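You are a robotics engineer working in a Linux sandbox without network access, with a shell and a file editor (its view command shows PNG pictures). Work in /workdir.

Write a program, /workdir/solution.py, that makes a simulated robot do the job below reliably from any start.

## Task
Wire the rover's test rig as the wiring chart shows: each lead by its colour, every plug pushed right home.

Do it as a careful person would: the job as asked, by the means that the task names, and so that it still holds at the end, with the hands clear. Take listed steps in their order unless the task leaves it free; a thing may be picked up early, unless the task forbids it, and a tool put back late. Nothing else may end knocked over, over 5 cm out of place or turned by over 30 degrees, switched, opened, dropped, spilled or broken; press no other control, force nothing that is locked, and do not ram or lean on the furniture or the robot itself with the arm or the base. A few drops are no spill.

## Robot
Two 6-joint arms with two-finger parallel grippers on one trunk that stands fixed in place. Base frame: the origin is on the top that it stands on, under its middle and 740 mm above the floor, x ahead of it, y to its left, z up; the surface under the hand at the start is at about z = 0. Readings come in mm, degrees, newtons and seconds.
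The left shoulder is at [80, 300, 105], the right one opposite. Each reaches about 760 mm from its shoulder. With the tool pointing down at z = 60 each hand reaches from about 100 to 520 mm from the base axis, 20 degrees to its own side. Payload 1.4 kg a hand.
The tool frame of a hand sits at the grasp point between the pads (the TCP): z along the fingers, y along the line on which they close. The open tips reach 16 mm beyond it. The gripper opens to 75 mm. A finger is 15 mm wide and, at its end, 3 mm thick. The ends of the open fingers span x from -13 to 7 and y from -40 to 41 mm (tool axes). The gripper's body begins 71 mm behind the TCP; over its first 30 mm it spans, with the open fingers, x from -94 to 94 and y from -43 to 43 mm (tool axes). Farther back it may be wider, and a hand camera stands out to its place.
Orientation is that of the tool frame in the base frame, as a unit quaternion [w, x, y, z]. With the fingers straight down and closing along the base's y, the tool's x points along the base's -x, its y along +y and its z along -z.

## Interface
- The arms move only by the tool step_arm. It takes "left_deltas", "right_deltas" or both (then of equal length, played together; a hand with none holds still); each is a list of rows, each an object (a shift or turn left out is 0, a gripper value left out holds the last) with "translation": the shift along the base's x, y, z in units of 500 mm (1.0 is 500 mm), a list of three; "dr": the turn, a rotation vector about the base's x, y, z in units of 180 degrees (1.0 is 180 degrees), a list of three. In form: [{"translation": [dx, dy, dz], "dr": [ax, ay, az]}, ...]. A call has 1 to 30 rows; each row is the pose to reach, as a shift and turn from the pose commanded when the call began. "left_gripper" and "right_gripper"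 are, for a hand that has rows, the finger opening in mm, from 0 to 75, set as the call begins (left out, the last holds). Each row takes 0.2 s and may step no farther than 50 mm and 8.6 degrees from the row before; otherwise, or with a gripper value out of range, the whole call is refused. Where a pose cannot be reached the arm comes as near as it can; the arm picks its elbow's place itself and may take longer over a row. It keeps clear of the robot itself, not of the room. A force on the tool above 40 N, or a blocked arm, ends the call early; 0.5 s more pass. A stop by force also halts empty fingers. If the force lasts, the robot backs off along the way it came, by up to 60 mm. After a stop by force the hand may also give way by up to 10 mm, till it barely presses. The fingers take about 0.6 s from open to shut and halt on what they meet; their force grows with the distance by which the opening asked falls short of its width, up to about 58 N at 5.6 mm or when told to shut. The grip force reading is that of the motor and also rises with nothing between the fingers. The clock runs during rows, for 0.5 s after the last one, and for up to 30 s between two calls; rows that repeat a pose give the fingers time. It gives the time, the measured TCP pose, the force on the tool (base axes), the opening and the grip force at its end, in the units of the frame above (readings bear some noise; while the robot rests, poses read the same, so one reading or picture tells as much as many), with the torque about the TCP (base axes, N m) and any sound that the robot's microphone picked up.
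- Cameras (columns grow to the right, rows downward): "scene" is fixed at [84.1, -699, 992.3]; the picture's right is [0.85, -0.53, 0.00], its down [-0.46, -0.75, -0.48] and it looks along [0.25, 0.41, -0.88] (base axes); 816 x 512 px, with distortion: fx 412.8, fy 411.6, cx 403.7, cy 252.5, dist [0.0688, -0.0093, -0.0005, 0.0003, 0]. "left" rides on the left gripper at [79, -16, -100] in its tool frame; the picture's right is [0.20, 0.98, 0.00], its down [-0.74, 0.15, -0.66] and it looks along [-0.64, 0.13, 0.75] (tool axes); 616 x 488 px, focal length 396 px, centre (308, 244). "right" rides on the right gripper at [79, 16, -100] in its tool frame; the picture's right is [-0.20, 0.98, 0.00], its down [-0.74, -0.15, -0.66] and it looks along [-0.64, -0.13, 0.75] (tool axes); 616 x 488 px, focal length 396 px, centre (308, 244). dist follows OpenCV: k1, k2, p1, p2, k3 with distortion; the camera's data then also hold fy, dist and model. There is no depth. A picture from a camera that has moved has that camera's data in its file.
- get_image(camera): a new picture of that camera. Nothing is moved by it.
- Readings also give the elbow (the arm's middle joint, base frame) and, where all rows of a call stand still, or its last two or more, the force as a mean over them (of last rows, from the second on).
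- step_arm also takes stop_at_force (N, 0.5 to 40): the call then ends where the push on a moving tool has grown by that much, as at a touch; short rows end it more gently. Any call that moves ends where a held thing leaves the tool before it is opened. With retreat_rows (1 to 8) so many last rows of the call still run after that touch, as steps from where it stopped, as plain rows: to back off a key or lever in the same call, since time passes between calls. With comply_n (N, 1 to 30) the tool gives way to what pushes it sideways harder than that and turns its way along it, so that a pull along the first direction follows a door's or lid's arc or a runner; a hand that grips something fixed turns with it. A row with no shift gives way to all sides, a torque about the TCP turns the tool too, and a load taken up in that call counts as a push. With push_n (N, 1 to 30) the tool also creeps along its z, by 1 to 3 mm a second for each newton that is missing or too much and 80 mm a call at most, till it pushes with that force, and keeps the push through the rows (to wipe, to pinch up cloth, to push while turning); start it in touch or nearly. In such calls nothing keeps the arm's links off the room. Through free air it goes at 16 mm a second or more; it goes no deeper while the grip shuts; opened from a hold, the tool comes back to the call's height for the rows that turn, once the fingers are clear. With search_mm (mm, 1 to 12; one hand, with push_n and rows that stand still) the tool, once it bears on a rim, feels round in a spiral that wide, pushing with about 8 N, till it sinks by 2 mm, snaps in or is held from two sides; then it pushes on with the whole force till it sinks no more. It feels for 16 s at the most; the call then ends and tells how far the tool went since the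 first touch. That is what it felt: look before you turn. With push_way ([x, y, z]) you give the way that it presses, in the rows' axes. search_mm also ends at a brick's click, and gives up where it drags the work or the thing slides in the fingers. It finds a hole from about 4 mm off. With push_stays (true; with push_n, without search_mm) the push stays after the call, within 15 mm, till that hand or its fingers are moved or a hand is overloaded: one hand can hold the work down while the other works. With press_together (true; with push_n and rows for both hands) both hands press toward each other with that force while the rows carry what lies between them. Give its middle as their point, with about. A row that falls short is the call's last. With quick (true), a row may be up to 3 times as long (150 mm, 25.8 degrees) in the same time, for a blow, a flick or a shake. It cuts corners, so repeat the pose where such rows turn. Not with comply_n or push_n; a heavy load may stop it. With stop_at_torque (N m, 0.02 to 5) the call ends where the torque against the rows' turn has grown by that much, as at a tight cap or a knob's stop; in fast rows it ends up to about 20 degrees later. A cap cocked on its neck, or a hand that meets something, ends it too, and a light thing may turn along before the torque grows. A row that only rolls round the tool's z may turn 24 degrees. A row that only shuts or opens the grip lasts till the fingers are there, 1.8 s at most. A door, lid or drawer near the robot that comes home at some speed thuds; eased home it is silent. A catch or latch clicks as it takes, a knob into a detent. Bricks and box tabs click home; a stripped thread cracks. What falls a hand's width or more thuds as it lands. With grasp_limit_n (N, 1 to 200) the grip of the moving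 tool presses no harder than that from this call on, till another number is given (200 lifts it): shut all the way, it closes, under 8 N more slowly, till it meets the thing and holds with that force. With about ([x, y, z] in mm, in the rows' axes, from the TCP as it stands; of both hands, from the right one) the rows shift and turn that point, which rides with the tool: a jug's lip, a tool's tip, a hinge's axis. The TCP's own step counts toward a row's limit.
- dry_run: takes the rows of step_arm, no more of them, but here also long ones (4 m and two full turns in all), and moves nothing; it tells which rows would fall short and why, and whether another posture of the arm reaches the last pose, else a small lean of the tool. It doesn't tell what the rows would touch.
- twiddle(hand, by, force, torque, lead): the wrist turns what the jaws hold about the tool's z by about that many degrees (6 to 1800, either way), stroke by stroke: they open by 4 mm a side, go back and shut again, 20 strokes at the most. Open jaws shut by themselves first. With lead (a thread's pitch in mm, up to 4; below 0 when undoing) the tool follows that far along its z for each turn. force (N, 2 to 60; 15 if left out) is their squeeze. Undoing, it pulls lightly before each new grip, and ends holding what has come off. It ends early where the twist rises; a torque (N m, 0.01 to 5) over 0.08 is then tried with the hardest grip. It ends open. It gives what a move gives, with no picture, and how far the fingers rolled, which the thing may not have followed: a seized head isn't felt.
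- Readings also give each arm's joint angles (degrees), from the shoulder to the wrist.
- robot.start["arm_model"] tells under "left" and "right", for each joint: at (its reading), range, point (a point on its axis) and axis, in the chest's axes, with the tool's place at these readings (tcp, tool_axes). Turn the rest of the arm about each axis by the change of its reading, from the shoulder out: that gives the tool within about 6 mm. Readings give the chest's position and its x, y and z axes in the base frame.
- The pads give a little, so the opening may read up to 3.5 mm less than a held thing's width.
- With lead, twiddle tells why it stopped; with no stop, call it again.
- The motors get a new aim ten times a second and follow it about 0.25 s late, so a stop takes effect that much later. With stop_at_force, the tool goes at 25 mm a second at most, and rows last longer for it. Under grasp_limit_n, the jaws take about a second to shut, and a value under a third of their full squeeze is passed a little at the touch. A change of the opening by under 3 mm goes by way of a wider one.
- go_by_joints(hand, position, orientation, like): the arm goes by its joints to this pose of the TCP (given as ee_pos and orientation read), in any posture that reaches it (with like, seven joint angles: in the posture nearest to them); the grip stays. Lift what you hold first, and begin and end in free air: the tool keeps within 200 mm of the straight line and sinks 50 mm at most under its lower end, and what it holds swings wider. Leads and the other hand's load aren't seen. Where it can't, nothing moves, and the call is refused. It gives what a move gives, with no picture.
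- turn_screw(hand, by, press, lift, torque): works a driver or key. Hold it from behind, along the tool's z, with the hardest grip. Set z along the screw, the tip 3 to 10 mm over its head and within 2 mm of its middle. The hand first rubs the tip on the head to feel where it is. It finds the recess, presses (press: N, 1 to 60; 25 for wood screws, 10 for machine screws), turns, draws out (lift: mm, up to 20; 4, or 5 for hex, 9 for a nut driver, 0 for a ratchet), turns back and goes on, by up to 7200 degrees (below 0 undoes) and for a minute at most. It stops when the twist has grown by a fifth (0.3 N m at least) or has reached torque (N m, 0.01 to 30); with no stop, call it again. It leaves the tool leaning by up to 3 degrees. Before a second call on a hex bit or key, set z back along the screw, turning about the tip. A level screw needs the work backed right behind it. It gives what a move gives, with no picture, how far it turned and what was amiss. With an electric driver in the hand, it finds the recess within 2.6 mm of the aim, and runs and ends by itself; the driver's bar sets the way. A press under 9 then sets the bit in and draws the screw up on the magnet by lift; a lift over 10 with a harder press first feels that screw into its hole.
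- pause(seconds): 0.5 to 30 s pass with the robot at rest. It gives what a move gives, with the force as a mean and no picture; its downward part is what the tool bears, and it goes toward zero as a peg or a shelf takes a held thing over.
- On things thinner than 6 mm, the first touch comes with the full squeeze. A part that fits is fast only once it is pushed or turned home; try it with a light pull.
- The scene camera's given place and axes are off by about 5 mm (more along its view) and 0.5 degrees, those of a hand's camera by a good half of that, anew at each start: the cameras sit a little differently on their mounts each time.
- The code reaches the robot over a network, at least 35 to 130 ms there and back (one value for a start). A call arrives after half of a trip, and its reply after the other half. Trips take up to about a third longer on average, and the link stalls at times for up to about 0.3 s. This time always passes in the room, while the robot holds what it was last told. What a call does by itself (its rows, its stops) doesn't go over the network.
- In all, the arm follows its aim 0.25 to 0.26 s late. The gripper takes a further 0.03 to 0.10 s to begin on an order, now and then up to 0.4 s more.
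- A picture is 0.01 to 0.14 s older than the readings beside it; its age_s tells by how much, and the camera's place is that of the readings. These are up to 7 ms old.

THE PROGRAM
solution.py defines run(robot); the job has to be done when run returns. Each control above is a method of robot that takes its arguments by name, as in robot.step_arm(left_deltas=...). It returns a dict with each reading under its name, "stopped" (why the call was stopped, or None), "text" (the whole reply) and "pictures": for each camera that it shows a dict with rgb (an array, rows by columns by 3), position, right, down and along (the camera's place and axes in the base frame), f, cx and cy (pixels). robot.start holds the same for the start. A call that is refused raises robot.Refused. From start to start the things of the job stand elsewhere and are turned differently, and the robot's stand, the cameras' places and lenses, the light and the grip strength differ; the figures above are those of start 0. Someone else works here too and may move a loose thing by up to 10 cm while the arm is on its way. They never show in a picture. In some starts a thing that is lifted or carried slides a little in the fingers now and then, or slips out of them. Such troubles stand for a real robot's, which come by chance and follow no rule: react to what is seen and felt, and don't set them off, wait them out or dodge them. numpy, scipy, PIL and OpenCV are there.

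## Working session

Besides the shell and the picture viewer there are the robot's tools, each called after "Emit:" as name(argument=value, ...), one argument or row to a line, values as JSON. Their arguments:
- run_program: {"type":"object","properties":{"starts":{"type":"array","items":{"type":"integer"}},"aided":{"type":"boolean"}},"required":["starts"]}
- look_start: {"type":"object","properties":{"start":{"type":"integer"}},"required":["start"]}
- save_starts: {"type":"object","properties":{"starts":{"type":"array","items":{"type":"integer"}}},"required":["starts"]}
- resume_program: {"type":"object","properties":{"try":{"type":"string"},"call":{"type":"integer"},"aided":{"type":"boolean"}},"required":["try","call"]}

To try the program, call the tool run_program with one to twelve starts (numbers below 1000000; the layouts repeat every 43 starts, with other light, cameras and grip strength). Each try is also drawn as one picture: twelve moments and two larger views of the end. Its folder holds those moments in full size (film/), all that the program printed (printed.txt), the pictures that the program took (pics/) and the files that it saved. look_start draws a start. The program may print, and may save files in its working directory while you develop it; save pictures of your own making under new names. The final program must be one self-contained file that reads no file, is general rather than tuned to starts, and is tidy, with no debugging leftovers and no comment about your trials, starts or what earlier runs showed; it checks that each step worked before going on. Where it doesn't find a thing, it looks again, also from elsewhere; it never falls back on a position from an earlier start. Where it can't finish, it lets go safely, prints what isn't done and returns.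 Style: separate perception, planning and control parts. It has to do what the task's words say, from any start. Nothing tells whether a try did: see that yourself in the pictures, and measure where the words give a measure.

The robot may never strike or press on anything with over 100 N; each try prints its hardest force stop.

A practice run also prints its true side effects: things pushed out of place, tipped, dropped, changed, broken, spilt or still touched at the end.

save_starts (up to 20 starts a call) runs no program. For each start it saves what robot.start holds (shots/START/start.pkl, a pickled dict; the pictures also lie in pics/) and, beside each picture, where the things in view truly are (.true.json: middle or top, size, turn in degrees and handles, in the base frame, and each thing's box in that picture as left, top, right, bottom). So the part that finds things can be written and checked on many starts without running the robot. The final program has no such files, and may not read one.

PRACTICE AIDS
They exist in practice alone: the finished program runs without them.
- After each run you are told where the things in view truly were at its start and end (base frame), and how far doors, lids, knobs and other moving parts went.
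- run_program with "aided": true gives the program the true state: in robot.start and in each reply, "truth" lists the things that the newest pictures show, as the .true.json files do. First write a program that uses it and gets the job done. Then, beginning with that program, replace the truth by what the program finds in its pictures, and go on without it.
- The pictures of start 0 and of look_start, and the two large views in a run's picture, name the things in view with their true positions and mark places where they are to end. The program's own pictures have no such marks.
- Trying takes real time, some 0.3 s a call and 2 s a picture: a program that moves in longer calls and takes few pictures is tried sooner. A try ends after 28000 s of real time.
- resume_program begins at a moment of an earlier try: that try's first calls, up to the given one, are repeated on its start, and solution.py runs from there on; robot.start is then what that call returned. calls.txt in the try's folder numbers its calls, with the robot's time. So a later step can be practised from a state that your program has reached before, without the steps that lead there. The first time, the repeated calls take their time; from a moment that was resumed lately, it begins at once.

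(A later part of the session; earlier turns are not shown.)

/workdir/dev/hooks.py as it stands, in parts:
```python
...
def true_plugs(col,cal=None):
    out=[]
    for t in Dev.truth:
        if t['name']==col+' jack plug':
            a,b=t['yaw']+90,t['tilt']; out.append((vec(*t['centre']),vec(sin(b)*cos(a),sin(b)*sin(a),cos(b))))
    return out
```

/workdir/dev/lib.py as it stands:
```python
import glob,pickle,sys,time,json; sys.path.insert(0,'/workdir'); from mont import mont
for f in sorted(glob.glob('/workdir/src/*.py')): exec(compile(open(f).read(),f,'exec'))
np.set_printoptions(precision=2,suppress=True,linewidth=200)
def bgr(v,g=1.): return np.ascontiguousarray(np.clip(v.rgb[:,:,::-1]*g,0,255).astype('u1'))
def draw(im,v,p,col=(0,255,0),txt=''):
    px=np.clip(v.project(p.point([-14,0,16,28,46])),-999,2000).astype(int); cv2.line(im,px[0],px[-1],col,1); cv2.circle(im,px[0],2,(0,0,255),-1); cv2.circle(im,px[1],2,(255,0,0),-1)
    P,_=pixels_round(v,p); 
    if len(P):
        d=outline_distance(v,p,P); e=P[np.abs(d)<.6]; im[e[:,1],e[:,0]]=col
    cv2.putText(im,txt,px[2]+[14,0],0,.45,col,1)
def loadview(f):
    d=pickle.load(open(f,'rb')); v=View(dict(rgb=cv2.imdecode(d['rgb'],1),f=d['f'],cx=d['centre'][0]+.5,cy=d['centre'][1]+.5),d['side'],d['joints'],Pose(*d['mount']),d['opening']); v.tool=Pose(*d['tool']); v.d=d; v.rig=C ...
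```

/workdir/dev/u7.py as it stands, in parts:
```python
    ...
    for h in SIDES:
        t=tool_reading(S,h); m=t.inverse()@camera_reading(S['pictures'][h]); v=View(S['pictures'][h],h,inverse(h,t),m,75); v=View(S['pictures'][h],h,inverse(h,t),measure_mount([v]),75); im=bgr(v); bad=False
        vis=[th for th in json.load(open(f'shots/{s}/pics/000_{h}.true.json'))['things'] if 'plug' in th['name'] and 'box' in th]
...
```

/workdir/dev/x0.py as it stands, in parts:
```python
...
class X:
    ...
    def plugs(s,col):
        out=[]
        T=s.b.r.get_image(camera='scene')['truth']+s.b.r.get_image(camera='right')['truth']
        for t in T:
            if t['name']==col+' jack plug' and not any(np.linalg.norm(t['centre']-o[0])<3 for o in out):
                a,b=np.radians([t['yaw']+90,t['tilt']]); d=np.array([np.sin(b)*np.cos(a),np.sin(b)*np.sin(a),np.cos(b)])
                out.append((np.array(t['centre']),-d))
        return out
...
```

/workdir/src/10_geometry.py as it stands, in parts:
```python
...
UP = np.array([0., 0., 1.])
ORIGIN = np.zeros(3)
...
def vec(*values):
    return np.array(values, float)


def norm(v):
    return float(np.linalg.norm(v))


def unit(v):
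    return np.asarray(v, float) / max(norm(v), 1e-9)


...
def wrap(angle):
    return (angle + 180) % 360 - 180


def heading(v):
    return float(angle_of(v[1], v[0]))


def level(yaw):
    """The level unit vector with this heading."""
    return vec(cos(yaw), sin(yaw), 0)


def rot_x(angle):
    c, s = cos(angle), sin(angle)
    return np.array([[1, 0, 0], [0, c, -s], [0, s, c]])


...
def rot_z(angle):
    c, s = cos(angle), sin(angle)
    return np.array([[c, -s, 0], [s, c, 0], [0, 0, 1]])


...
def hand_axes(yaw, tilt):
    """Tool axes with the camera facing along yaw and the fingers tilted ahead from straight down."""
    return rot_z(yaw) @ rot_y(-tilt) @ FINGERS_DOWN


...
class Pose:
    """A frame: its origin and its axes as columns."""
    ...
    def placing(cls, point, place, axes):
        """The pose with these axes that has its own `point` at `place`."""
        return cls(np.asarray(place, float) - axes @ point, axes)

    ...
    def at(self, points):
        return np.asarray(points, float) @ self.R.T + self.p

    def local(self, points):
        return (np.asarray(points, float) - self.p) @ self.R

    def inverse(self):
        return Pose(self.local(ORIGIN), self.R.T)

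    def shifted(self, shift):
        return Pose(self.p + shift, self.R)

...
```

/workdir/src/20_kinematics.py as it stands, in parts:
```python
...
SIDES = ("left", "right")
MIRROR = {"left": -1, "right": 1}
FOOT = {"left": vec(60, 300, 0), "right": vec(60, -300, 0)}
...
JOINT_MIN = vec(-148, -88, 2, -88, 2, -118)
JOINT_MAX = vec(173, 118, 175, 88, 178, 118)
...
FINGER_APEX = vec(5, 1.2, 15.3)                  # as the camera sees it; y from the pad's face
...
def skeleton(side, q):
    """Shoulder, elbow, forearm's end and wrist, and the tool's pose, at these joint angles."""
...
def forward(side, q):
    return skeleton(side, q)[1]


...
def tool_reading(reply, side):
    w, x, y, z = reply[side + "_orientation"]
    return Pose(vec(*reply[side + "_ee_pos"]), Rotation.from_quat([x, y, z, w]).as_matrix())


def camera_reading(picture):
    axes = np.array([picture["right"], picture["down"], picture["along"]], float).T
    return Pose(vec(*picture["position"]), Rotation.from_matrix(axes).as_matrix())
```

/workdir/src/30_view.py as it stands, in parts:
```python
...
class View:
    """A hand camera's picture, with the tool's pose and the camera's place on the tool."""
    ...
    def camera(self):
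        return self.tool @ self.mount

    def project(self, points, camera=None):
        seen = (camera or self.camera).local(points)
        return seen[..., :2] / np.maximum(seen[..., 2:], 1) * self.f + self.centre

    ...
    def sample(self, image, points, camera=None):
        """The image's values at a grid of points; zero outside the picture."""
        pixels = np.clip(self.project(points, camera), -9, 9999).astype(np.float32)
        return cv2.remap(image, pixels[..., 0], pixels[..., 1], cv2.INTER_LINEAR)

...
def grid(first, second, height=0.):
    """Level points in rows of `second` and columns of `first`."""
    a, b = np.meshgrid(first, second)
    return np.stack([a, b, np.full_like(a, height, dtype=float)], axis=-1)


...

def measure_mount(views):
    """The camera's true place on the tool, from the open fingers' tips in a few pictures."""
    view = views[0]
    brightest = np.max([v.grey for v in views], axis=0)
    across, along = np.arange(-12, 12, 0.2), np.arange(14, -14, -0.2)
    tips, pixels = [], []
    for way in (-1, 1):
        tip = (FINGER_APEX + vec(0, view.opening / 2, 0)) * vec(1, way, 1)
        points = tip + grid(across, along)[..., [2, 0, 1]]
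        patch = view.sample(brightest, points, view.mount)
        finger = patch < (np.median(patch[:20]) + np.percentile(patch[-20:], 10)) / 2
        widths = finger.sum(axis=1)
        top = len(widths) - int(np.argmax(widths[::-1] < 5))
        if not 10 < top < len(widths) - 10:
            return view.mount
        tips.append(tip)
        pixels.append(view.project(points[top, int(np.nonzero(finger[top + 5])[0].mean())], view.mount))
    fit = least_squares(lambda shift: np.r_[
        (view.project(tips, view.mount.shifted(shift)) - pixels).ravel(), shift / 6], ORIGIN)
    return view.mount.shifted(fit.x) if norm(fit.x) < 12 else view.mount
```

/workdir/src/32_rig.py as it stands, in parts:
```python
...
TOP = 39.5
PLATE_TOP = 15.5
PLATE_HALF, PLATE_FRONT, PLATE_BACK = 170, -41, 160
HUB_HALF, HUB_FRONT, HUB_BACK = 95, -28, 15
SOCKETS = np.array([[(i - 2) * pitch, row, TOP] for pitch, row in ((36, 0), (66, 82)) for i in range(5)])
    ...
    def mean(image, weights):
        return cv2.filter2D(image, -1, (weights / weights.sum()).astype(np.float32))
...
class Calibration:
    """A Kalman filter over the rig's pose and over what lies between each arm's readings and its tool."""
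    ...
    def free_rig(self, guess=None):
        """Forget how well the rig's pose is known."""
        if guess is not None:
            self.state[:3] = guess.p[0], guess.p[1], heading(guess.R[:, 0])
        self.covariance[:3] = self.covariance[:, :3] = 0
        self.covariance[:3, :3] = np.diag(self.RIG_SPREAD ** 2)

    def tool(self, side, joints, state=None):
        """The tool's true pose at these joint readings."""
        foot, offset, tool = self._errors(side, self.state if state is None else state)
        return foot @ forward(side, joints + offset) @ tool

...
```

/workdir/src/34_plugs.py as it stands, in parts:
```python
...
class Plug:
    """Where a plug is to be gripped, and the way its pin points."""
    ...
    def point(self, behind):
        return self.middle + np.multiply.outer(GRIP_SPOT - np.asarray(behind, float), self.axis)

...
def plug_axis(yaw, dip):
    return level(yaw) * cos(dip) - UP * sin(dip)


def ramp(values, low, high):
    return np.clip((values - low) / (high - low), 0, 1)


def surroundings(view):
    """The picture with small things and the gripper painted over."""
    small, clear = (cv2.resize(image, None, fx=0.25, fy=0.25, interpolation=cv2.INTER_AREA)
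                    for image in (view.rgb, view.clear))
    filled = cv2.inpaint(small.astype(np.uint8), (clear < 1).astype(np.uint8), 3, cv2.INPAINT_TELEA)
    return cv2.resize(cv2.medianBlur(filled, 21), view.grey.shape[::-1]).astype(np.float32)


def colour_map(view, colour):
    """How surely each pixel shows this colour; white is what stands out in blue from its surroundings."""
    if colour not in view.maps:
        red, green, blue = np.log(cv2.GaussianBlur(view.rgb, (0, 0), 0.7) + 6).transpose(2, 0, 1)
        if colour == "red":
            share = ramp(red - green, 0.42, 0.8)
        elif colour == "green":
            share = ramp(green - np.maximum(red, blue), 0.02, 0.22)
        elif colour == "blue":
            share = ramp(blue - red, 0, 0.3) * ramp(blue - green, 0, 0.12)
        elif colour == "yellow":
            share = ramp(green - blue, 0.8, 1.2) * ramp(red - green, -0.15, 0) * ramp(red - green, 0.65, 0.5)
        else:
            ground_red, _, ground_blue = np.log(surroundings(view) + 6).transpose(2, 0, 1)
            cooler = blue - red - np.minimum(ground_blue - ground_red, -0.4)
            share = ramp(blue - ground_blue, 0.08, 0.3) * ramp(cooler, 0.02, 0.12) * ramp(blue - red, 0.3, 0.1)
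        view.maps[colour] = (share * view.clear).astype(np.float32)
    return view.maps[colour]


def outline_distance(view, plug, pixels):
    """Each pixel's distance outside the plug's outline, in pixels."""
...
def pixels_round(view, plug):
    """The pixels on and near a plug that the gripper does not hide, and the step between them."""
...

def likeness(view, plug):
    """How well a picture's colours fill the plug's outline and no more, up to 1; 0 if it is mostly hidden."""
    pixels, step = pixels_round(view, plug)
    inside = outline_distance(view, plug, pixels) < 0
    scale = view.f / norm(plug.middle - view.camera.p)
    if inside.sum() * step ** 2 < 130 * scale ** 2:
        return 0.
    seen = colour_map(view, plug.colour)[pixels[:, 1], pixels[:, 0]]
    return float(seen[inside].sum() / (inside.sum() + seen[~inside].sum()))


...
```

View /workdir/v/m.png

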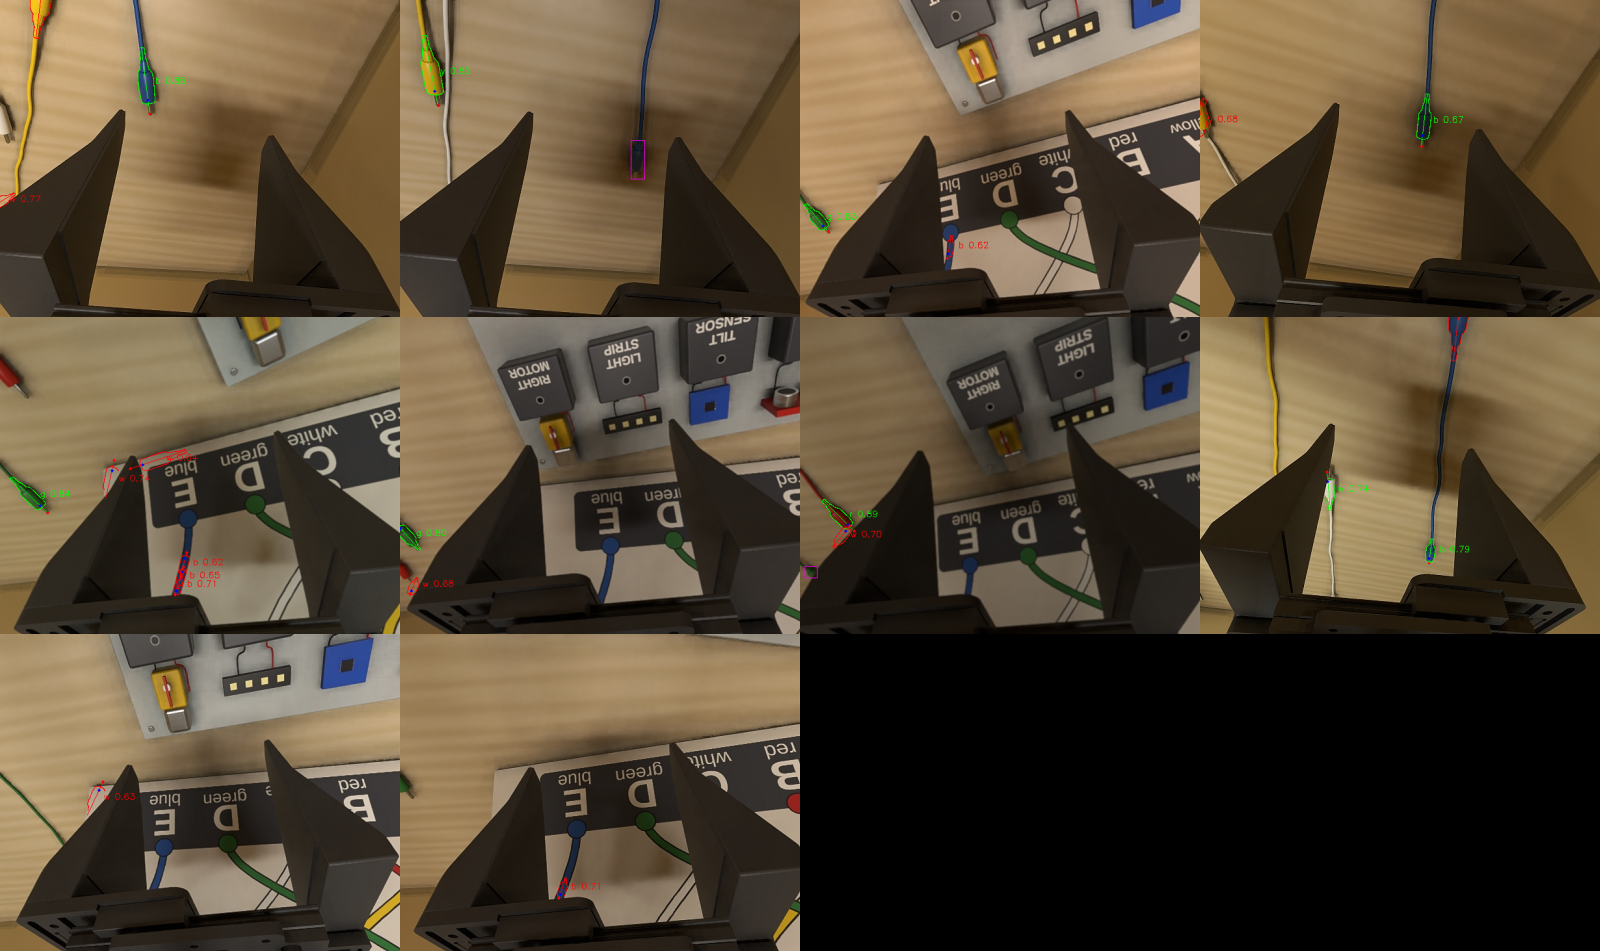

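```bash
cd /workdir; python3 - <<'E'
s=open('src/34_plugs.py').read()
s=s.replace('''        if colour == "red":
''','''        ground_red, _, ground_blue = np.log(surroundings(view) + 6).transpose(2, 0, 1)
        shade = np.clip(ground_red - ground_blue - 0.55, 0, 0.45)
        red, blue = red - 0.3 * shade, blue + 0.7 * shade
        if colour == "red":
''')
s=s.replace('''            ground_red, _, ground_blue = np.log(surroundings(view) + 6).transpose(2, 0, 1)
            cooler = blue - red - np.minimum(ground_blue - ground_red, -0.4)
            share = ramp(blue - ground_blue, 0.08, 0.3) * ramp(cooler, 0.02, 0.12) * ramp(blue - red, 0.3, 0.1)
''','''            cooler = blue - red - shade - np.minimum(ground_blue - ground_red, -0.4)
            share = (ramp(blue - 0.7 * shade - ground_blue, 0.06, 0.26) * ramp(cooler, 0.02, 0.12)
                     * ramp(blue - red, 0.3, 0.1))
''')
s=s.replace('''    pixels, step = pixels_round(view, plug)
    inside = outline_distance(view, plug, pixels) < 0
    scale = view.f / norm(plug.middle - view.camera.p)
    if inside.sum() * step ** 2 < 130 * scale ** 2:
        return 0.
''','''    if not shows(view, plug):
        return 0.
    pixels, _ = pixels_round(view, plug)
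    inside = outline_distance(view, plug, pixels) < 0
''')
s=s.replace("0 if it is mostly hidden","0 if it is partly hidden")
s=s.replace('''def likeness(view''','''def shows(view, plug):
    return view.sample(view.clear, plug.point([[-3, 4, 12, 20, 28, 36]])).min() > 0.5


def likeness(view''')
s=s.replace('''    """The picture with small things and the gripper painted over."""
    small, clear = (cv2.resize(image, None, fx=0.25, fy=0.25, interpolation=cv2.INTER_AREA)
                    for image in (view.rgb, view.clear))
    filled = cv2.inpaint(small.astype(np.uint8), (clear < 1).astype(np.uint8), 3, cv2.INPAINT_TELEA)
    return cv2.resize(cv2.medianBlur(filled, 21), view.grey.shape[::-1]).astype(np.float32)
''','''    """The picture with small things and the gripper painted over."""
    small, clear = (cv2.resize(image, None, fx=0.25, fy=0.25, interpolation=cv2.INTER_AREA)
                    for image in (view.rgb, view.clear))
    hidden = cv2.dilate((clear < 1).astype(np.uint8), np.ones((3, 3)))
    filled = cv2.inpaint(small.astype(np.uint8), hidden, 3, cv2.INPAINT_TELEA)
    return cv2.resize(cv2.medianBlur(filled, 19), view.grey.shape[::-1]).astype(np.float32)
''')
open('src/34_plugs.py','w').write(s)
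s=open('src/30_view.py').read()
a=s.index("def measure_mount")
s=s[:a]+'''def measure_mount(view):
    """The camera's true place on the tool, from the open fingers' tips; None if they do not stand out."""
    across, along = np.arange(-12, 12, 0.2), np.arange(14, -14, -0.2)
    tips, pixels = [], []
    for way in (-1, 1):
        tip = (FINGER_APEX + vec(0, view.opening / 2, 0)) * vec(1, way, 1)
        points = tip + grid(across, along)[..., [2, 0, 1]]
        patch = view.sample(view.rgb.max(axis=2), points, view.mount)
        finger = patch < (np.median(patch) + np.percentile(patch[-20:], 10)) / 2
        _, parts = cv2.connectedComponents(finger.astype(np.uint8))
        finger = parts == np.argmax(np.bincount(parts[-1][finger[-1]], minlength=1))
        widths = finger.sum(axis=1) * 0.2
        top = len(widths) - int(np.argmax(widths[::-1] < 1))
        if not (10 < top < len(widths) - 21 and 1.2 < widths[top + 5] < 4.5 and 2.2 < widths[top + 20] < 7):
            return None
        tips.append(tip)
        pixels.append(view.project(points[top, int(np.nonzero(finger[top + 5])[0].mean())], view.mount))
    fit = least_squares(lambda shift: np.r_[
        (view.project(tips, view.mount.shifted(shift)) - pixels).ravel(), shift / 6], ORIGIN)
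    return view.mount.shifted(fit.x) if fit.cost < 6 else None


'''
open('src/30_view.py','w').write(s)
s=open('dev/u7.py').read().replace("measure_mount([v])","measure_mount(v) or m"); open('dev/u7.py','w').write(s)
E
cat > dev/u3.py <<'E'
exec(open('/workdir/dev/lib.py').read())
O={'left':[],'right':[]}
for s in range(43):
    S=pickle.load(open(f'shots/{s}/start.pkl','rb'))
    for h in SIDES:
        t=tool_reading(S,h); m=t.inverse()@camera_reading(S['pictures'][h]); v=View(S['pictures'][h],h,inverse(h,t),m,S[h+'_gripper_width'])
        m2=measure_mount(v)
        if m2 is None: print(s,h,end='; ')
        else: O[h].append(m2.p-m.p)
for h in O: print(h,len(O[h]),np.mean(O[h],0),np.std(O[h],0))
for f in sorted(glob.glob('runs/032_start12/views/*'))[:4]:
    v=loadview(f); m=measure_mount(v); print(m and m.p-v.mount.p)
S=pickle.load(open(f'shots/12/start.pkl','rb'));h='right'; t=tool_reading(S,h); m=t.inverse()@camera_reading(S['pictures'][h]); print(measure_mount(View(S['pictures'][h],h,inverse(h,t),m,S[h+'_gripper_width'])).p-m.p)
for s in range(43):
    T={t['name']:t for c in('scene','left','right') for t in json.load(open(f'shots/{s}/pics/000_{c}.true.json'))['things']}
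    k=[k for k in T if 'chart' in k]
    if k and 'test rig' in T:
        r=Pose(vec(*T['test rig']['centre']),rot_z(T['test rig']['yaw'])); c=T[k[0]]; print(s,r.local(c['centre'])+[0,60,22],c['yaw']-T['test rig']['yaw'],c['size'],end=' | ')
E
python3 dev/u3.py; python3 dev/u7.py | cut -c1-600
```

```text
21 left; 21 right; 23 right; 27 right; 29 left; 34 right; 35 left; 36 right; 38 right; 39 right; 42 right; left 40 [-0.57  0.29 -0.17] [2.91 1.76 3.25]
right 35 [-1.2   0.09  1.36] [2.69 1.86 3.01]
None
None
None
[ 3.68 -0.55 -1.46]
[ 3.72 -0.58 -1.93]
9 [-97.13 315.17 133.  ] 21.0 [420.0, 193.0, 265.0] | 10 [ -5.2  312.34 133.  ] -11.0 [420.0, 193.0, 265.0] | 11 [100.41 318.49 133.  ] -3.0 [420.0, 193.0, 265.0] | 13 [115.29 307.46 133.  ] -15.0 [420.0, 193.0, 265.0] | 16 [-44.56 356.21 133.  ] 12.0 [420.0, 193.0, 265.0] | 18 [ -6.41 323.15 133.  ] -4.0 [420.0, 193.0, 265.0] | 21 [133.89 312.89 133.  ] -9.0 [420.0, 193.0, 265.0] | 23 [-12.83 299.26 133.  ] -4.0 [420.0, 193.0, 265.0] | 25 [ -4.17 321.46 133.  ] -10.0 [420.0, 193.0, 265.0] | 27 [ 96.05 297.95 133.  ] -6.0 [420.0, 193.0, 265.0] | 30 [  3.   327.52 133.  ] 5.0 [420.0, 193.0, 265.0] | 39 [ 68.56 292.18 133.  ] -11.0 [420.0, 193.0, 265.0] | F 2 r white 0.89; missed 9 right red [73, 291, 115, 319]
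F 13 r white 0.63; missed 21 left blue [181, 100, 206, 170]
F 21 r blue 0.71; F 21 r blue 0.63; missed 27 right green [7, 383, 26, 401]
missed 34 right red [435, 93, 472, 176]
F 36 r blue 0.71; 47.24237036705017
red 26 score [0.66 0.79 0.87] yaw 2.9413850559768866 z -0.5679316707550605 2.665816818720696
green 24 score [0.68 0.72 0.83] yaw 3.3988532121847643 z -2.4303186818751477 1.7921555190838847
blue 31 score [0.72 0.78 0.8 ] yaw 2.7956102036748183 z -3.1277582936662935 2.1355724701992287
yellow 19 score [0.78 0.8  0.82] yaw 3.312837264734146 z -1.0286675245428436 2.4419027093725556
white 21 score [0.69 0.69 0.75] yaw 3.2055457067213387 z -5.757764442469189 2.832006641734367
```

```bash
cd /workdir; cat > src/50_room.py <<'E'
# ======================================================================================
# Planning: the room
# ======================================================================================

LEAD_LENGTH = 292                 # from one plug's grip spot to the other's
ARCH_TOP = 170
ROOM_LEFT, ROOM_BACK = 600, 725   # the side wall from the rig's middle, the back wall from the robot
GRIP_OPENING = 28
GRIP_POINT = vec(1, 0, 10.5)      # between the pads, in the tool frame
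RIG_BOXES = ([((-PLATE_HALF, PLATE_FRONT, 0), (PLATE_HALF, PLATE_BACK, PLATE_TOP)),
              ((-HUB_HALF, HUB_FRONT, 0), (HUB_HALF, HUB_BACK, TOP))]
             + [((u - 23, 54, 0), (u + 23, 150, 43)) for u in SOCKETS[5:, 0]])
FINGER_BALLS = np.array([[2, 1, 13, 3], [-5, 1, 13, 3], [-4, 2, 0, 7], [-18, 2, -3, 8], [-4, 4, -18, 10],
                         [-32, 3, -15, 9], [-46, 4, -27, 11], [-8, 9, -42, 15], [-60, 5, -40, 13]], float)
HAND_BALLS = np.array([[x, y, -76, 24] for x in (-74, -42, -10) for y in (-22, 22)] + [[-44, 0, -120, 48]], float)


def box_distances(points, boxes):
    """Each point's distance from the nearest of some boxes, below zero inside."""
    low, high = np.array(boxes, float).transpose(1, 0, 2)
    beyond = np.maximum(low - points[:, None], points[:, None] - high)
    return (np.linalg.norm(np.maximum(beyond, 0), axis=2) + np.minimum(beyond.max(axis=2), 0)).min(axis=1)


def post_distances(points, foot, radius, height):
    out, over = np.linalg.norm(points[:, :2] - foot[:2], axis=1) - radius, points[:, 2] - height
    return np.hypot(np.maximum(out, 0), np.maximum(over, 0)) + np.minimum(np.maximum(out, over), 0)


class Room:
    """What stands on the table, as far as it is known."""

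    def __init__(self, calibration):
        self.calibration = calibration
        self.chart = None
        self.seated = {}
        self.plugs = {colour: [] for colour in COLOURS}

    @property
    def rig(self):
        return self.calibration.rig

    def anchor(self, colour):
        """The socket that holds this lead, or None."""
        return next((socket for socket, held in self.seated.items() if held == colour), None)

    def ground_at(self, spot):
        """The height of what a loose plug would rest on; None where there is no room for one."""
        u, v, _ = local = self.rig.local(spot)
        if box_distances(local[None], RIG_BOXES[1:])[0] < 0 or self._chart_distances(spot[None])[0] < 5:
            return None
        if spot[0] > ROOM_BACK or spot[1] > self.rig.p[1] + ROOM_LEFT + 30:
            return None
        return PLATE_TOP if abs(u) < PLATE_HALF and PLATE_FRONT < v < PLATE_BACK else 0.

    def in_sight(self, eye, spot):
        points = np.linspace(eye, spot + 8 * UP, 25)
        return min(self._chart_distances(points).min(), box_distances(self.rig.local(points), RIG_BOXES).min()) > 0

    def distances(self, points):
        """How far points are from the rig with its seated plugs, the chart, the walls and the robot's feet."""
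        boxes = RIG_BOXES + [(SOCKETS[i] - 6, SOCKETS[i] + vec(6, 6, 38)) for i in self.seated]
        return np.min([box_distances(self.rig.local(points), boxes), self._chart_distances(points) - 12,
                       self.rig.p[1] + ROOM_LEFT - points[:, 1], ROOM_BACK - points[:, 0],
                       post_distances(points, ORIGIN, 55, 80), post_distances(points, ORIGIN, 30, 900),
                       *[post_distances(points, FOOT[side], 36, 150) for side in SIDES]], axis=0)

    def balls(self, side, q):
        """The hand and the arm as balls: their middles and radii."""
        fingers = FINGER_BALLS + vec(0, GRIP_OPENING / 2, 0, 0)
        camera = vec(86, 17 * MIRROR[side], -108, 26)
        hand = np.vstack([fingers, fingers * vec(1, -1, 1, 1), HAND_BALLS, camera])
        _, elbow, knuckle, wrist = skeleton(side, q)[0]
        middles = np.vstack([self.calibration.tool(side, q).at(hand[:, :3]), elbow, knuckle, wrist])
        return middles, np.r_[hand[:, 3], 55, 50, 45]

    def clearance(self, side, q, in_passing=False):
        """The gap round an arm. In passing, it also stays over the leads on the table and on the rig."""
        middles, radii = self.balls(side, q)
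        gaps = self.distances(middles) - radii
        gaps = np.minimum(gaps, middles[:, 2] - radii + np.where(radii < 20, 20, 0))
        if in_passing:
            gaps = np.minimum(gaps, middles[:, 2] - radii - 15)
            if self.seated:
                ends = SOCKETS[list(self.seated)]
                arches = [(ends.min(axis=0) - 15, np.r_[ends.max(axis=0)[:2] + 15, ARCH_TOP])]
                gaps = np.minimum(gaps, box_distances(self.rig.local(middles), arches) - radii)
        return float(gaps.min())

    def crowding(self, colour, spot):
        """How far a spot is from the other loose leads."""
        points = [np.linspace(ends[0].tip, ends[-1].tip if len(ends) > 1 else ends[0].point(200), 60)
                  for other, ends in self.plugs.items() if other != colour and ends]
        return np.linalg.norm(np.vstack(points)[:, :2] - spot[:2], axis=1).min() if points else np.inf

    def _chart_distances(self, points):
        if self.chart is None:
            return box_distances(self.rig.local(points), [((-300, 200, 0), (300, 450, 270))])
        return box_distances(self.chart.local(points), [((-CHART_HALF, 0, -80), (CHART_HALF, 190, CHART_HEIGHT))])


E
cat > src/52_planner.py <<'E'
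# ======================================================================================
# Planning: poses and ways
# ======================================================================================
# A held plug's slant is the angle from the fingers to its pin, above zero toward the camera.
# It is picked up at a slant well below zero and swivelled to WORK_SLANT, where the camera
# sees the pin and the hand, tilted by as much, holds the plug upright.

WORK_SLANT = 20
SWIVEL_LEAN = 48
TIP_ARM = GRIP_SPOT + PIN_LENGTH - PIN_RADIUS


@dataclass
class Grasp:
    side: str
    tilt: float
    pin_away: bool
    cost: float = 0.

    def pose(self, plug):
        return Pose.placing(GRIP_POINT, plug.middle, hand_axes(plug.yaw + (0 if self.pin_away else 180), self.tilt))

    def slant(self, plug):
        return self.tilt + (plug.dip - 90 if self.pin_away else 90 - plug.dip)


@dataclass
class Swivel:
    """The hand's way round a pin that bears on an upright face of the rig."""
    contact: np.ndarray
    yaw: float
    slant: float
    last_tilt: float

    def pose(self, share):
        first_tilt = min(self.slant + SWIVEL_LEAN, self.last_tilt)
        tilt = first_tilt + (self.last_tilt - first_tilt) * share
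        lean = tilt - (self.slant + (WORK_SLANT - self.slant) * share)
        tip = self.contact - level(self.yaw) * PIN_RADIUS + UP * 3 * share
        return Pose.placing(GRIP_POINT, tip - TIP_ARM * plug_axis(self.yaw, 90 - lean), hand_axes(self.yaw, tilt))


class Planner:
    """Chooses poses and ways that the arms can take. A little chance makes a second try differ from the first."""

    def __init__(self, room):
        self.room, self.calibration = room, room.calibration
        self.chance = np.random.default_rng(0)

    def joints(self, side, pose, gap=2., in_passing=False):
        """The joint readings for a pose that the arm can take with this gap round it, else None."""
        q = self.calibration.joints(side, pose)
        if q is None or min((q - JOINT_MIN).min(), (JOINT_MAX - q).min()) < 3.5 or q[2] < 25:
            return None
        if norm(skeleton(side, q)[0][3, :2] - FOOT[side][:2]) < 45:
            return None
        return q if self.room.clearance(side, q, in_passing) >= gap else None

    def can(self, side, *poses):
        return all(self.joints(side, pose) is not None for pose in poses)

    def cheapest(self, options, allowed, dither=0.3):
        """The cheapest of some (cost, option) pairs that is allowed, or None."""
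        ranked = sorted(options, key=lambda option: option[0] + dither * self.chance.random())
        return next((option for _, option in ranked if allowed(option)), None)

    @staticmethod
    def aloft(q):
        """The joints of the arm drawn up and in, facing the way it does."""
        return vec(q[0], -2, 72, 80, 90, q[5])

    def route(self, side, start, goal):
        """Joint waypoints from one pose to another, over everything."""
        def raised(q):
            pose = self.calibration.tool(side, q)
            tries = (self.joints(side, pose.shifted(UP * rise), -20) for rise in (120, 80, 40))
            return next((higher for higher in tries if higher is not None), q)

        def worst(way):
            points = np.vstack([np.linspace(a, b, 2 + int(np.abs(b - a).max() / 4)) for a, b in zip(way, way[1:])])
            return min(min(self.room.clearance(side, q, passing) - wanted for q in points)
                       for passing, wanted in needs.items())

        needs = {passing: min(15, *[self.room.clearance(side, q, passing) - 2 for q in (start, goal)])
                 for passing in (False, True)}
        up, down = raised(start), raised(goal)
        ways = [[start, *between, goal] for between in (
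            [], [up], [down], [up, down], [up, self.aloft(goal), down], [up, self.aloft(start), down],
            [up, self.aloft(start), self.aloft(goal), down])]
        return (next((way for way in ways if worst(way) >= 0), None) or max(ways, key=worst))[1:]

    def viewpoint(self, side, mount, spot, distance, facing=None, lowest=50):
        """A pose whose camera sees a spot beyond the fingertips, from about this far and as steeply as can be."""
        sight = mount.R @ unit(vec(0, -0.3, 1))
        ahead = heading(spot - FOOT[side]) if facing is None else facing
        options = [(abs(np.log(far)) * 5 + abs(tilt) / 14 + abs(turn) / (70 if facing is None else 25),
                    Pose.placing(mount.p + sight * distance * far, spot, hand_axes(ahead + turn, tilt)))
                   for far in (0.8, 1, 1.2, 1.5) for tilt in (-10, 0, 10, 20, 30, 42)
                   for turn in (0, -25, 25, -50, 50, -80, 80, -120, 120, 180)]
        return self.cheapest(options, lambda pose: (
            pose.p[2] > lowest and self.joints(side, pose, 12, True) is not None
            and self.room.in_sight(pose.at(mount.p), spot)))

    def grasp(self, side, plug, for_work):
        """The best way for an arm to pick a plug up, or None. For work, its pin must point away from the camera."""
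        best_tilt = 33 if plug.dip < 15 else 0
        options = []
        for pin_away, tilt in product((True,) if for_work else (True, False), (-18, -9, 0, 9, 18, 26, 33, 40)):
            grasp = Grasp(side, tilt, pin_away)
            grasp.cost = abs(tilt - (best_tilt if for_work else 5)) / (10 if for_work else 30)
            if not for_work or grasp.slant(plug) > -74:
                options.append((grasp.cost, grasp))

        def allowed(grasp):
            pose = grasp.pose(plug)
            return self.can(side, *[pose.shifted(UP * rise) for rise in (0, 50)])
        return self.cheapest(options, allowed)

    def swivel(self, side, plug, slant):
        """Where a plug picked up at this slant is best swivelled."""
        rig, anchor = self.room.rig, self.room.anchor(plug.colour)
        faces = ([(vec(u, PLATE_FRONT, 7), 90) for u in (-150, -135, -120, 120, 135, 150)]
                 + [(vec(u, HUB_FRONT, 28), 90) for u in range(-72, 73, 18)]
                 + [(vec(-way * PLATE_HALF, v, 7), 90 - 90 * way) for way in (-1, 1) for v in (-20, 10)])
        options = []
        for (spot, facing), turn, tilt in product(faces, (0, -15, 15), (28, 20, 12)):
            swivel = Swivel(rig.at(spot), heading(rig.R[:, 0]) + facing + turn, slant, tilt)
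            stretch = 0 if anchor is None else max(0, norm(spot - SOCKETS[anchor]) - 110)
            cost = norm(swivel.contact - plug.middle) / 120 + stretch / 25 + abs(turn) / 15 + (28 - tilt) / 10
            options.append((cost, swivel))
        return self.cheapest(options, lambda swivel: self.can(
            side, swivel.pose(0).shifted(UP * 45), *[swivel.pose(share) for share in (0, 0.5, 1)]))

    def relay(self, worker, ends):
        """For a lead that the worker cannot take: which end to move, how, and where to lay it."""
        rig = self.room.rig
        options = []
        for side, end in product(SIDES, ends):
            grasp = self.grasp(side, end, False)
            if grasp is None:
                continue
            other = next((e for e in ends if e is not end), None)
            tail = other.middle if other else end.point(GRIP_SPOT + LEAD_LENGTH)
            wing = np.sign(rig.local(end.middle)[0])
            for u, v, yaw in product(range(230, 500, 45), range(-190, 260, 45), range(0, 360, 20)):
                laid = Plug(end.colour, rig.at(vec(wing * u, v, BODY_RADIUS)), level(yaw))
                back = tail - laid.middle
                dragged = Plug(end.colour, laid.middle + unit(back) * min(norm(back), LEAD_LENGTH), unit(back))
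                cost = (grasp.cost + norm(laid.middle - end.middle) / 150 + abs(wrap(yaw - heading(-back))) / 30
                        + max(0, LEAD_LENGTH - 20 - norm(back)) / 40 + (u - 230) / 300
                        + max(0, 20 - self.room.crowding(end.colour, end.middle)) / 8)
                options.append((cost, (end, grasp, laid, dragged if norm(back) > LEAD_LENGTH + 40 else None)))

        def handy(plug):
            further = Plug(plug.colour, plug.middle + 25 * unit(plug.middle - FOOT[worker]) * vec(1, 1, 0), plug.axis)
            turned = [Plug(plug.colour, plug.middle, level(plug.yaw + turn)) for turn in (-20, 20)]
            return (self.room.crowding(plug.colour, plug.middle) > 35 and all(
                self.can(worker, Grasp(worker, 30, True).pose(p).shifted(UP * 30)) for p in [further] + turned))

        def allowed(option):
            _, grasp, laid, dragged = option
            pose = grasp.pose(laid)
            return (self.can(grasp.side, pose, pose.shifted(UP * 50)) and self.room.distances(laid.tip[None])[0] > 25
                    and (handy(laid) or dragged is not None and handy(dragged)))
        return self.cheapest(options, allowed)


E
cat > src/36_chart.py <<'E'
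CHART_HALF, CHART_HEIGHT = 210, 280


E
cat > dev/u8.py <<'E'
exec(open('/workdir/dev/lib.py').read())
for t in (0,25): print(forward('right',Planner.aloft(np.zeros(6))).p, np.degrees(np.arcsin(forward('right',Planner.aloft(np.zeros(6))).R[0,2])))
n=0;tot=0
for s in range(43):
    T=[t for c in('scene','left','right') for t in json.load(open(f'shots/{s}/pics/000_{c}.true.json'))['things']]; N={t['name']:t for t in T}
    if 'test rig' not in N: continue
    cal=Calibration(); r=N['test rig']; cal.free_rig(Pose(vec(*r['centre'][:2],0)+rot_z(r['yaw'])@[0,-60,0],rot_z(r['yaw']))); room=Room(cal); P=Planner(room); W='right' if r['centre'][1]<0 else 'left'
    c=[t for t in T if 'chart' in t['name']]; cp=Pose(vec(*c[0]['centre'][:2],0),rot_z(c[0]['yaw'])) if c else Pose(cal.rig.at(vec(0,315,0)),cal.rig.R); room.chart=Pose(cp.at(vec(0,-96,0)),cp.R@rot_x(-18))
    for col in COLOURS:
        L=N.get(col+' patch lead'); E=[]
        for t in T:
            if t['name']==col+' jack plug' and all(norm(e.middle-t['centre'])>20 for e in E):
                a=level(t['yaw']+90); a=a*np.sign(a@(vec(*t['centre'])-L['centre'])) if L else a*np.sign(t['centre'][0]-380)*np.sign(a[0]); E.append(Plug(col,vec(*t['centre'])-5*a,a))
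        if len(E)==1: E.append(Plug(col,E[0].point(GRIP_SPOT+LEAD_LENGTH),-E[0].axis))
        room.plugs[col]=E
    out=[]
    for col in COLOURS:
        E=room.plugs[col]
        if not E: continue
        G=[(P.grasp(W,e,True),e) for e in E]; G=[g for g in G if g[0]]; tot+=1
        if G:
            g,e=min(G,key=lambda g:g[0].cost); sw=P.swivel(W,e,g.slant(e)); out.append('%s t%d sw%s'%(col[0],g.tilt,sw and (cal.rig.local(sw.contact)[:2].round().astype(int).tolist(),sw.last_tilt)))
        else:
            t=time.time(); R=P.relay(W,E); n+=1; out.append('%s RELAY %s %.0fs'%(col[0],R and (R[1].side[0],R[1].tilt,int(R[1].pin_away),round(norm(R[2].middle-R[0].middle)),round(wrap(R[2].yaw-R[0].yaw))),time.time()-t))
    if s%2==0 or 'None' in str(out): print(s,W[0],' | '.join(out).replace(' ',''))
print(n,tot)
E
python3 dev/u8.py
```

```text
[ 362.53 -300.    278.91] 29.999999999999996
[ 362.53 -300.    278.91] 29.999999999999996
0 r rRELAY('r',9,0,235,39)1s|gt33sw([150,-41],28)|bRELAY('l',0,0,171,-38)2s|yt40sw([-120,-41],28)|wRELAY('l',9,0,260,10)1s
2 r rRELAY('r',9,0,141,-14)1s|gt33sw([170,10],28)|bRELAY('l',9,1,269,-2)2s|yRELAY('l',9,1,117,-11)1s|wRELAY('l',9,0,203,-25)1s
4 r rRELAY('r',9,0,198,-1)1s|gRELAY('r',9,0,147,-21)0s|bRELAY('l',0,0,268,-16)2s|yRELAY('l',0,0,20,-24)1s|wRELAY('l',9,0,77,-33)2s
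8 l rRELAY('r',9,1,109,8)1s|gRELAY('r',9,1,191,6)1s|bt33sw([-54,-28],28)|yt33sw([-170,-20],20)|wRELAY('l',9,0,113,-40)1s
10 r rRELAY('r',9,0,139,-13)1s|gRELAY('r',9,0,157,-15)0s|bRELAY('l',0,0,229,-18)1s|yRELAY('l',9,0,321,-8)2s|wRELAY('l',0,1,191,-20)1s
12 r rt33sw([170,10],28)|gRELAY('r',0,0,113,-14)1s|bRELAY('l',9,1,296,-32)2s|yt40sw([-120,-41],28)|wRELAY('r',0,0,25,-60)2s
14 r rRELAY('r',9,0,104,-10)0s|gt33sw([72,-28],28)|bRELAY('l',9,1,254,-33)2s|yRELAY('l',9,0,283,36)1s|wRELAY('l',9,0,288,12)1s
16 r rt33sw([170,10],28)|gt33sw([170,10],28)|bRELAY('l',9,1,165,-7)1s|yRELAY('l',0,0,233,-17)2s|wRELAY('l',9,1,303,-40)2s
18 r rt33sw([72,-28],28)|gt33sw([170,10],20)|bRELAY('l',0,0,101,-66)4s|yRELAY('l',0,0,161,29)2s|wRELAY('l',9,1,141,-29)2s
20 r rt33sw([150,-41],28)|gt33sw([135,-41],28)|bRELAY('l',0,0,262,-15)1s|yRELAY('l',9,1,204,-25)1s|wRELAY('l',9,0,103,-10)1s
22 r rt40sw([170,10],28)|gt33sw([170,10],28)|bRELAY('l',0,0,187,-21)2s|yRELAY('l',0,0,168,9)1s|wRELAY('l',9,1,117,0)1s
24 r rt33sw([150,-41],28)|gt33sw([150,-41],28)|bRELAY('l',9,1,255,-21)2s|yRELAY('l',9,1,208,-21)1s|wt33sw([-150,-41],28)
28 l rRELAY('r',9,0,176,-15)2s|gRELAY('r',9,0,289,1)2s|bt33sw([-150,-41],28)|yt33sw([-150,-41],28)|wRELAY('l',9,0,135,14)1s
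30 r rt40sw([72,-28],28)|gt33sw([72,-28],28)|bRELAY('l',0,0,327,42)1s|yRELAY('l',9,0,72,-18)1s|wt33sw([-150,-41],28)
32 r rRELAY('r',9,0,166,-18)0s|gRELAY('r',9,1,102,3)0s|bRELAY('l',0,0,157,-22)2s|yRELAY('r',9,0,164,-33)3s|wt18sw([-150,-41],28)
34 r rt33sw([72,-28],28)|gt33sw([72,-28],28)|bRELAY('l',0,0,120,-34)2s|yRELAY('l',0,0,241,-30)2s|wRELAY('l',9,0,190,-24)1s
37 r rt33sw([150,-41],28)|gRELAY('r',9,1,18,37)1s|bRELAYNone0s|yt26sw([-150,-41],28)|wRELAY('l',0,0,162,-16)2s
40 r rRELAY('r',9,0,196,-23)1s|gt33sw([150,-41],28)|bRELAY('l',0,0,248,6)2s|yRELAY('l',9,1,224,-43)2s|wRELAY('l',0,0,135,-43)2s
42 r rt33sw([150,-41],28)|gt33sw([135,-41],28)|bRELAY('l',0,1,480,-90)1s|yRELAY('r',9,1,150,-9)2s|wRELAY('l',9,0,189,26)1s
118 175
```

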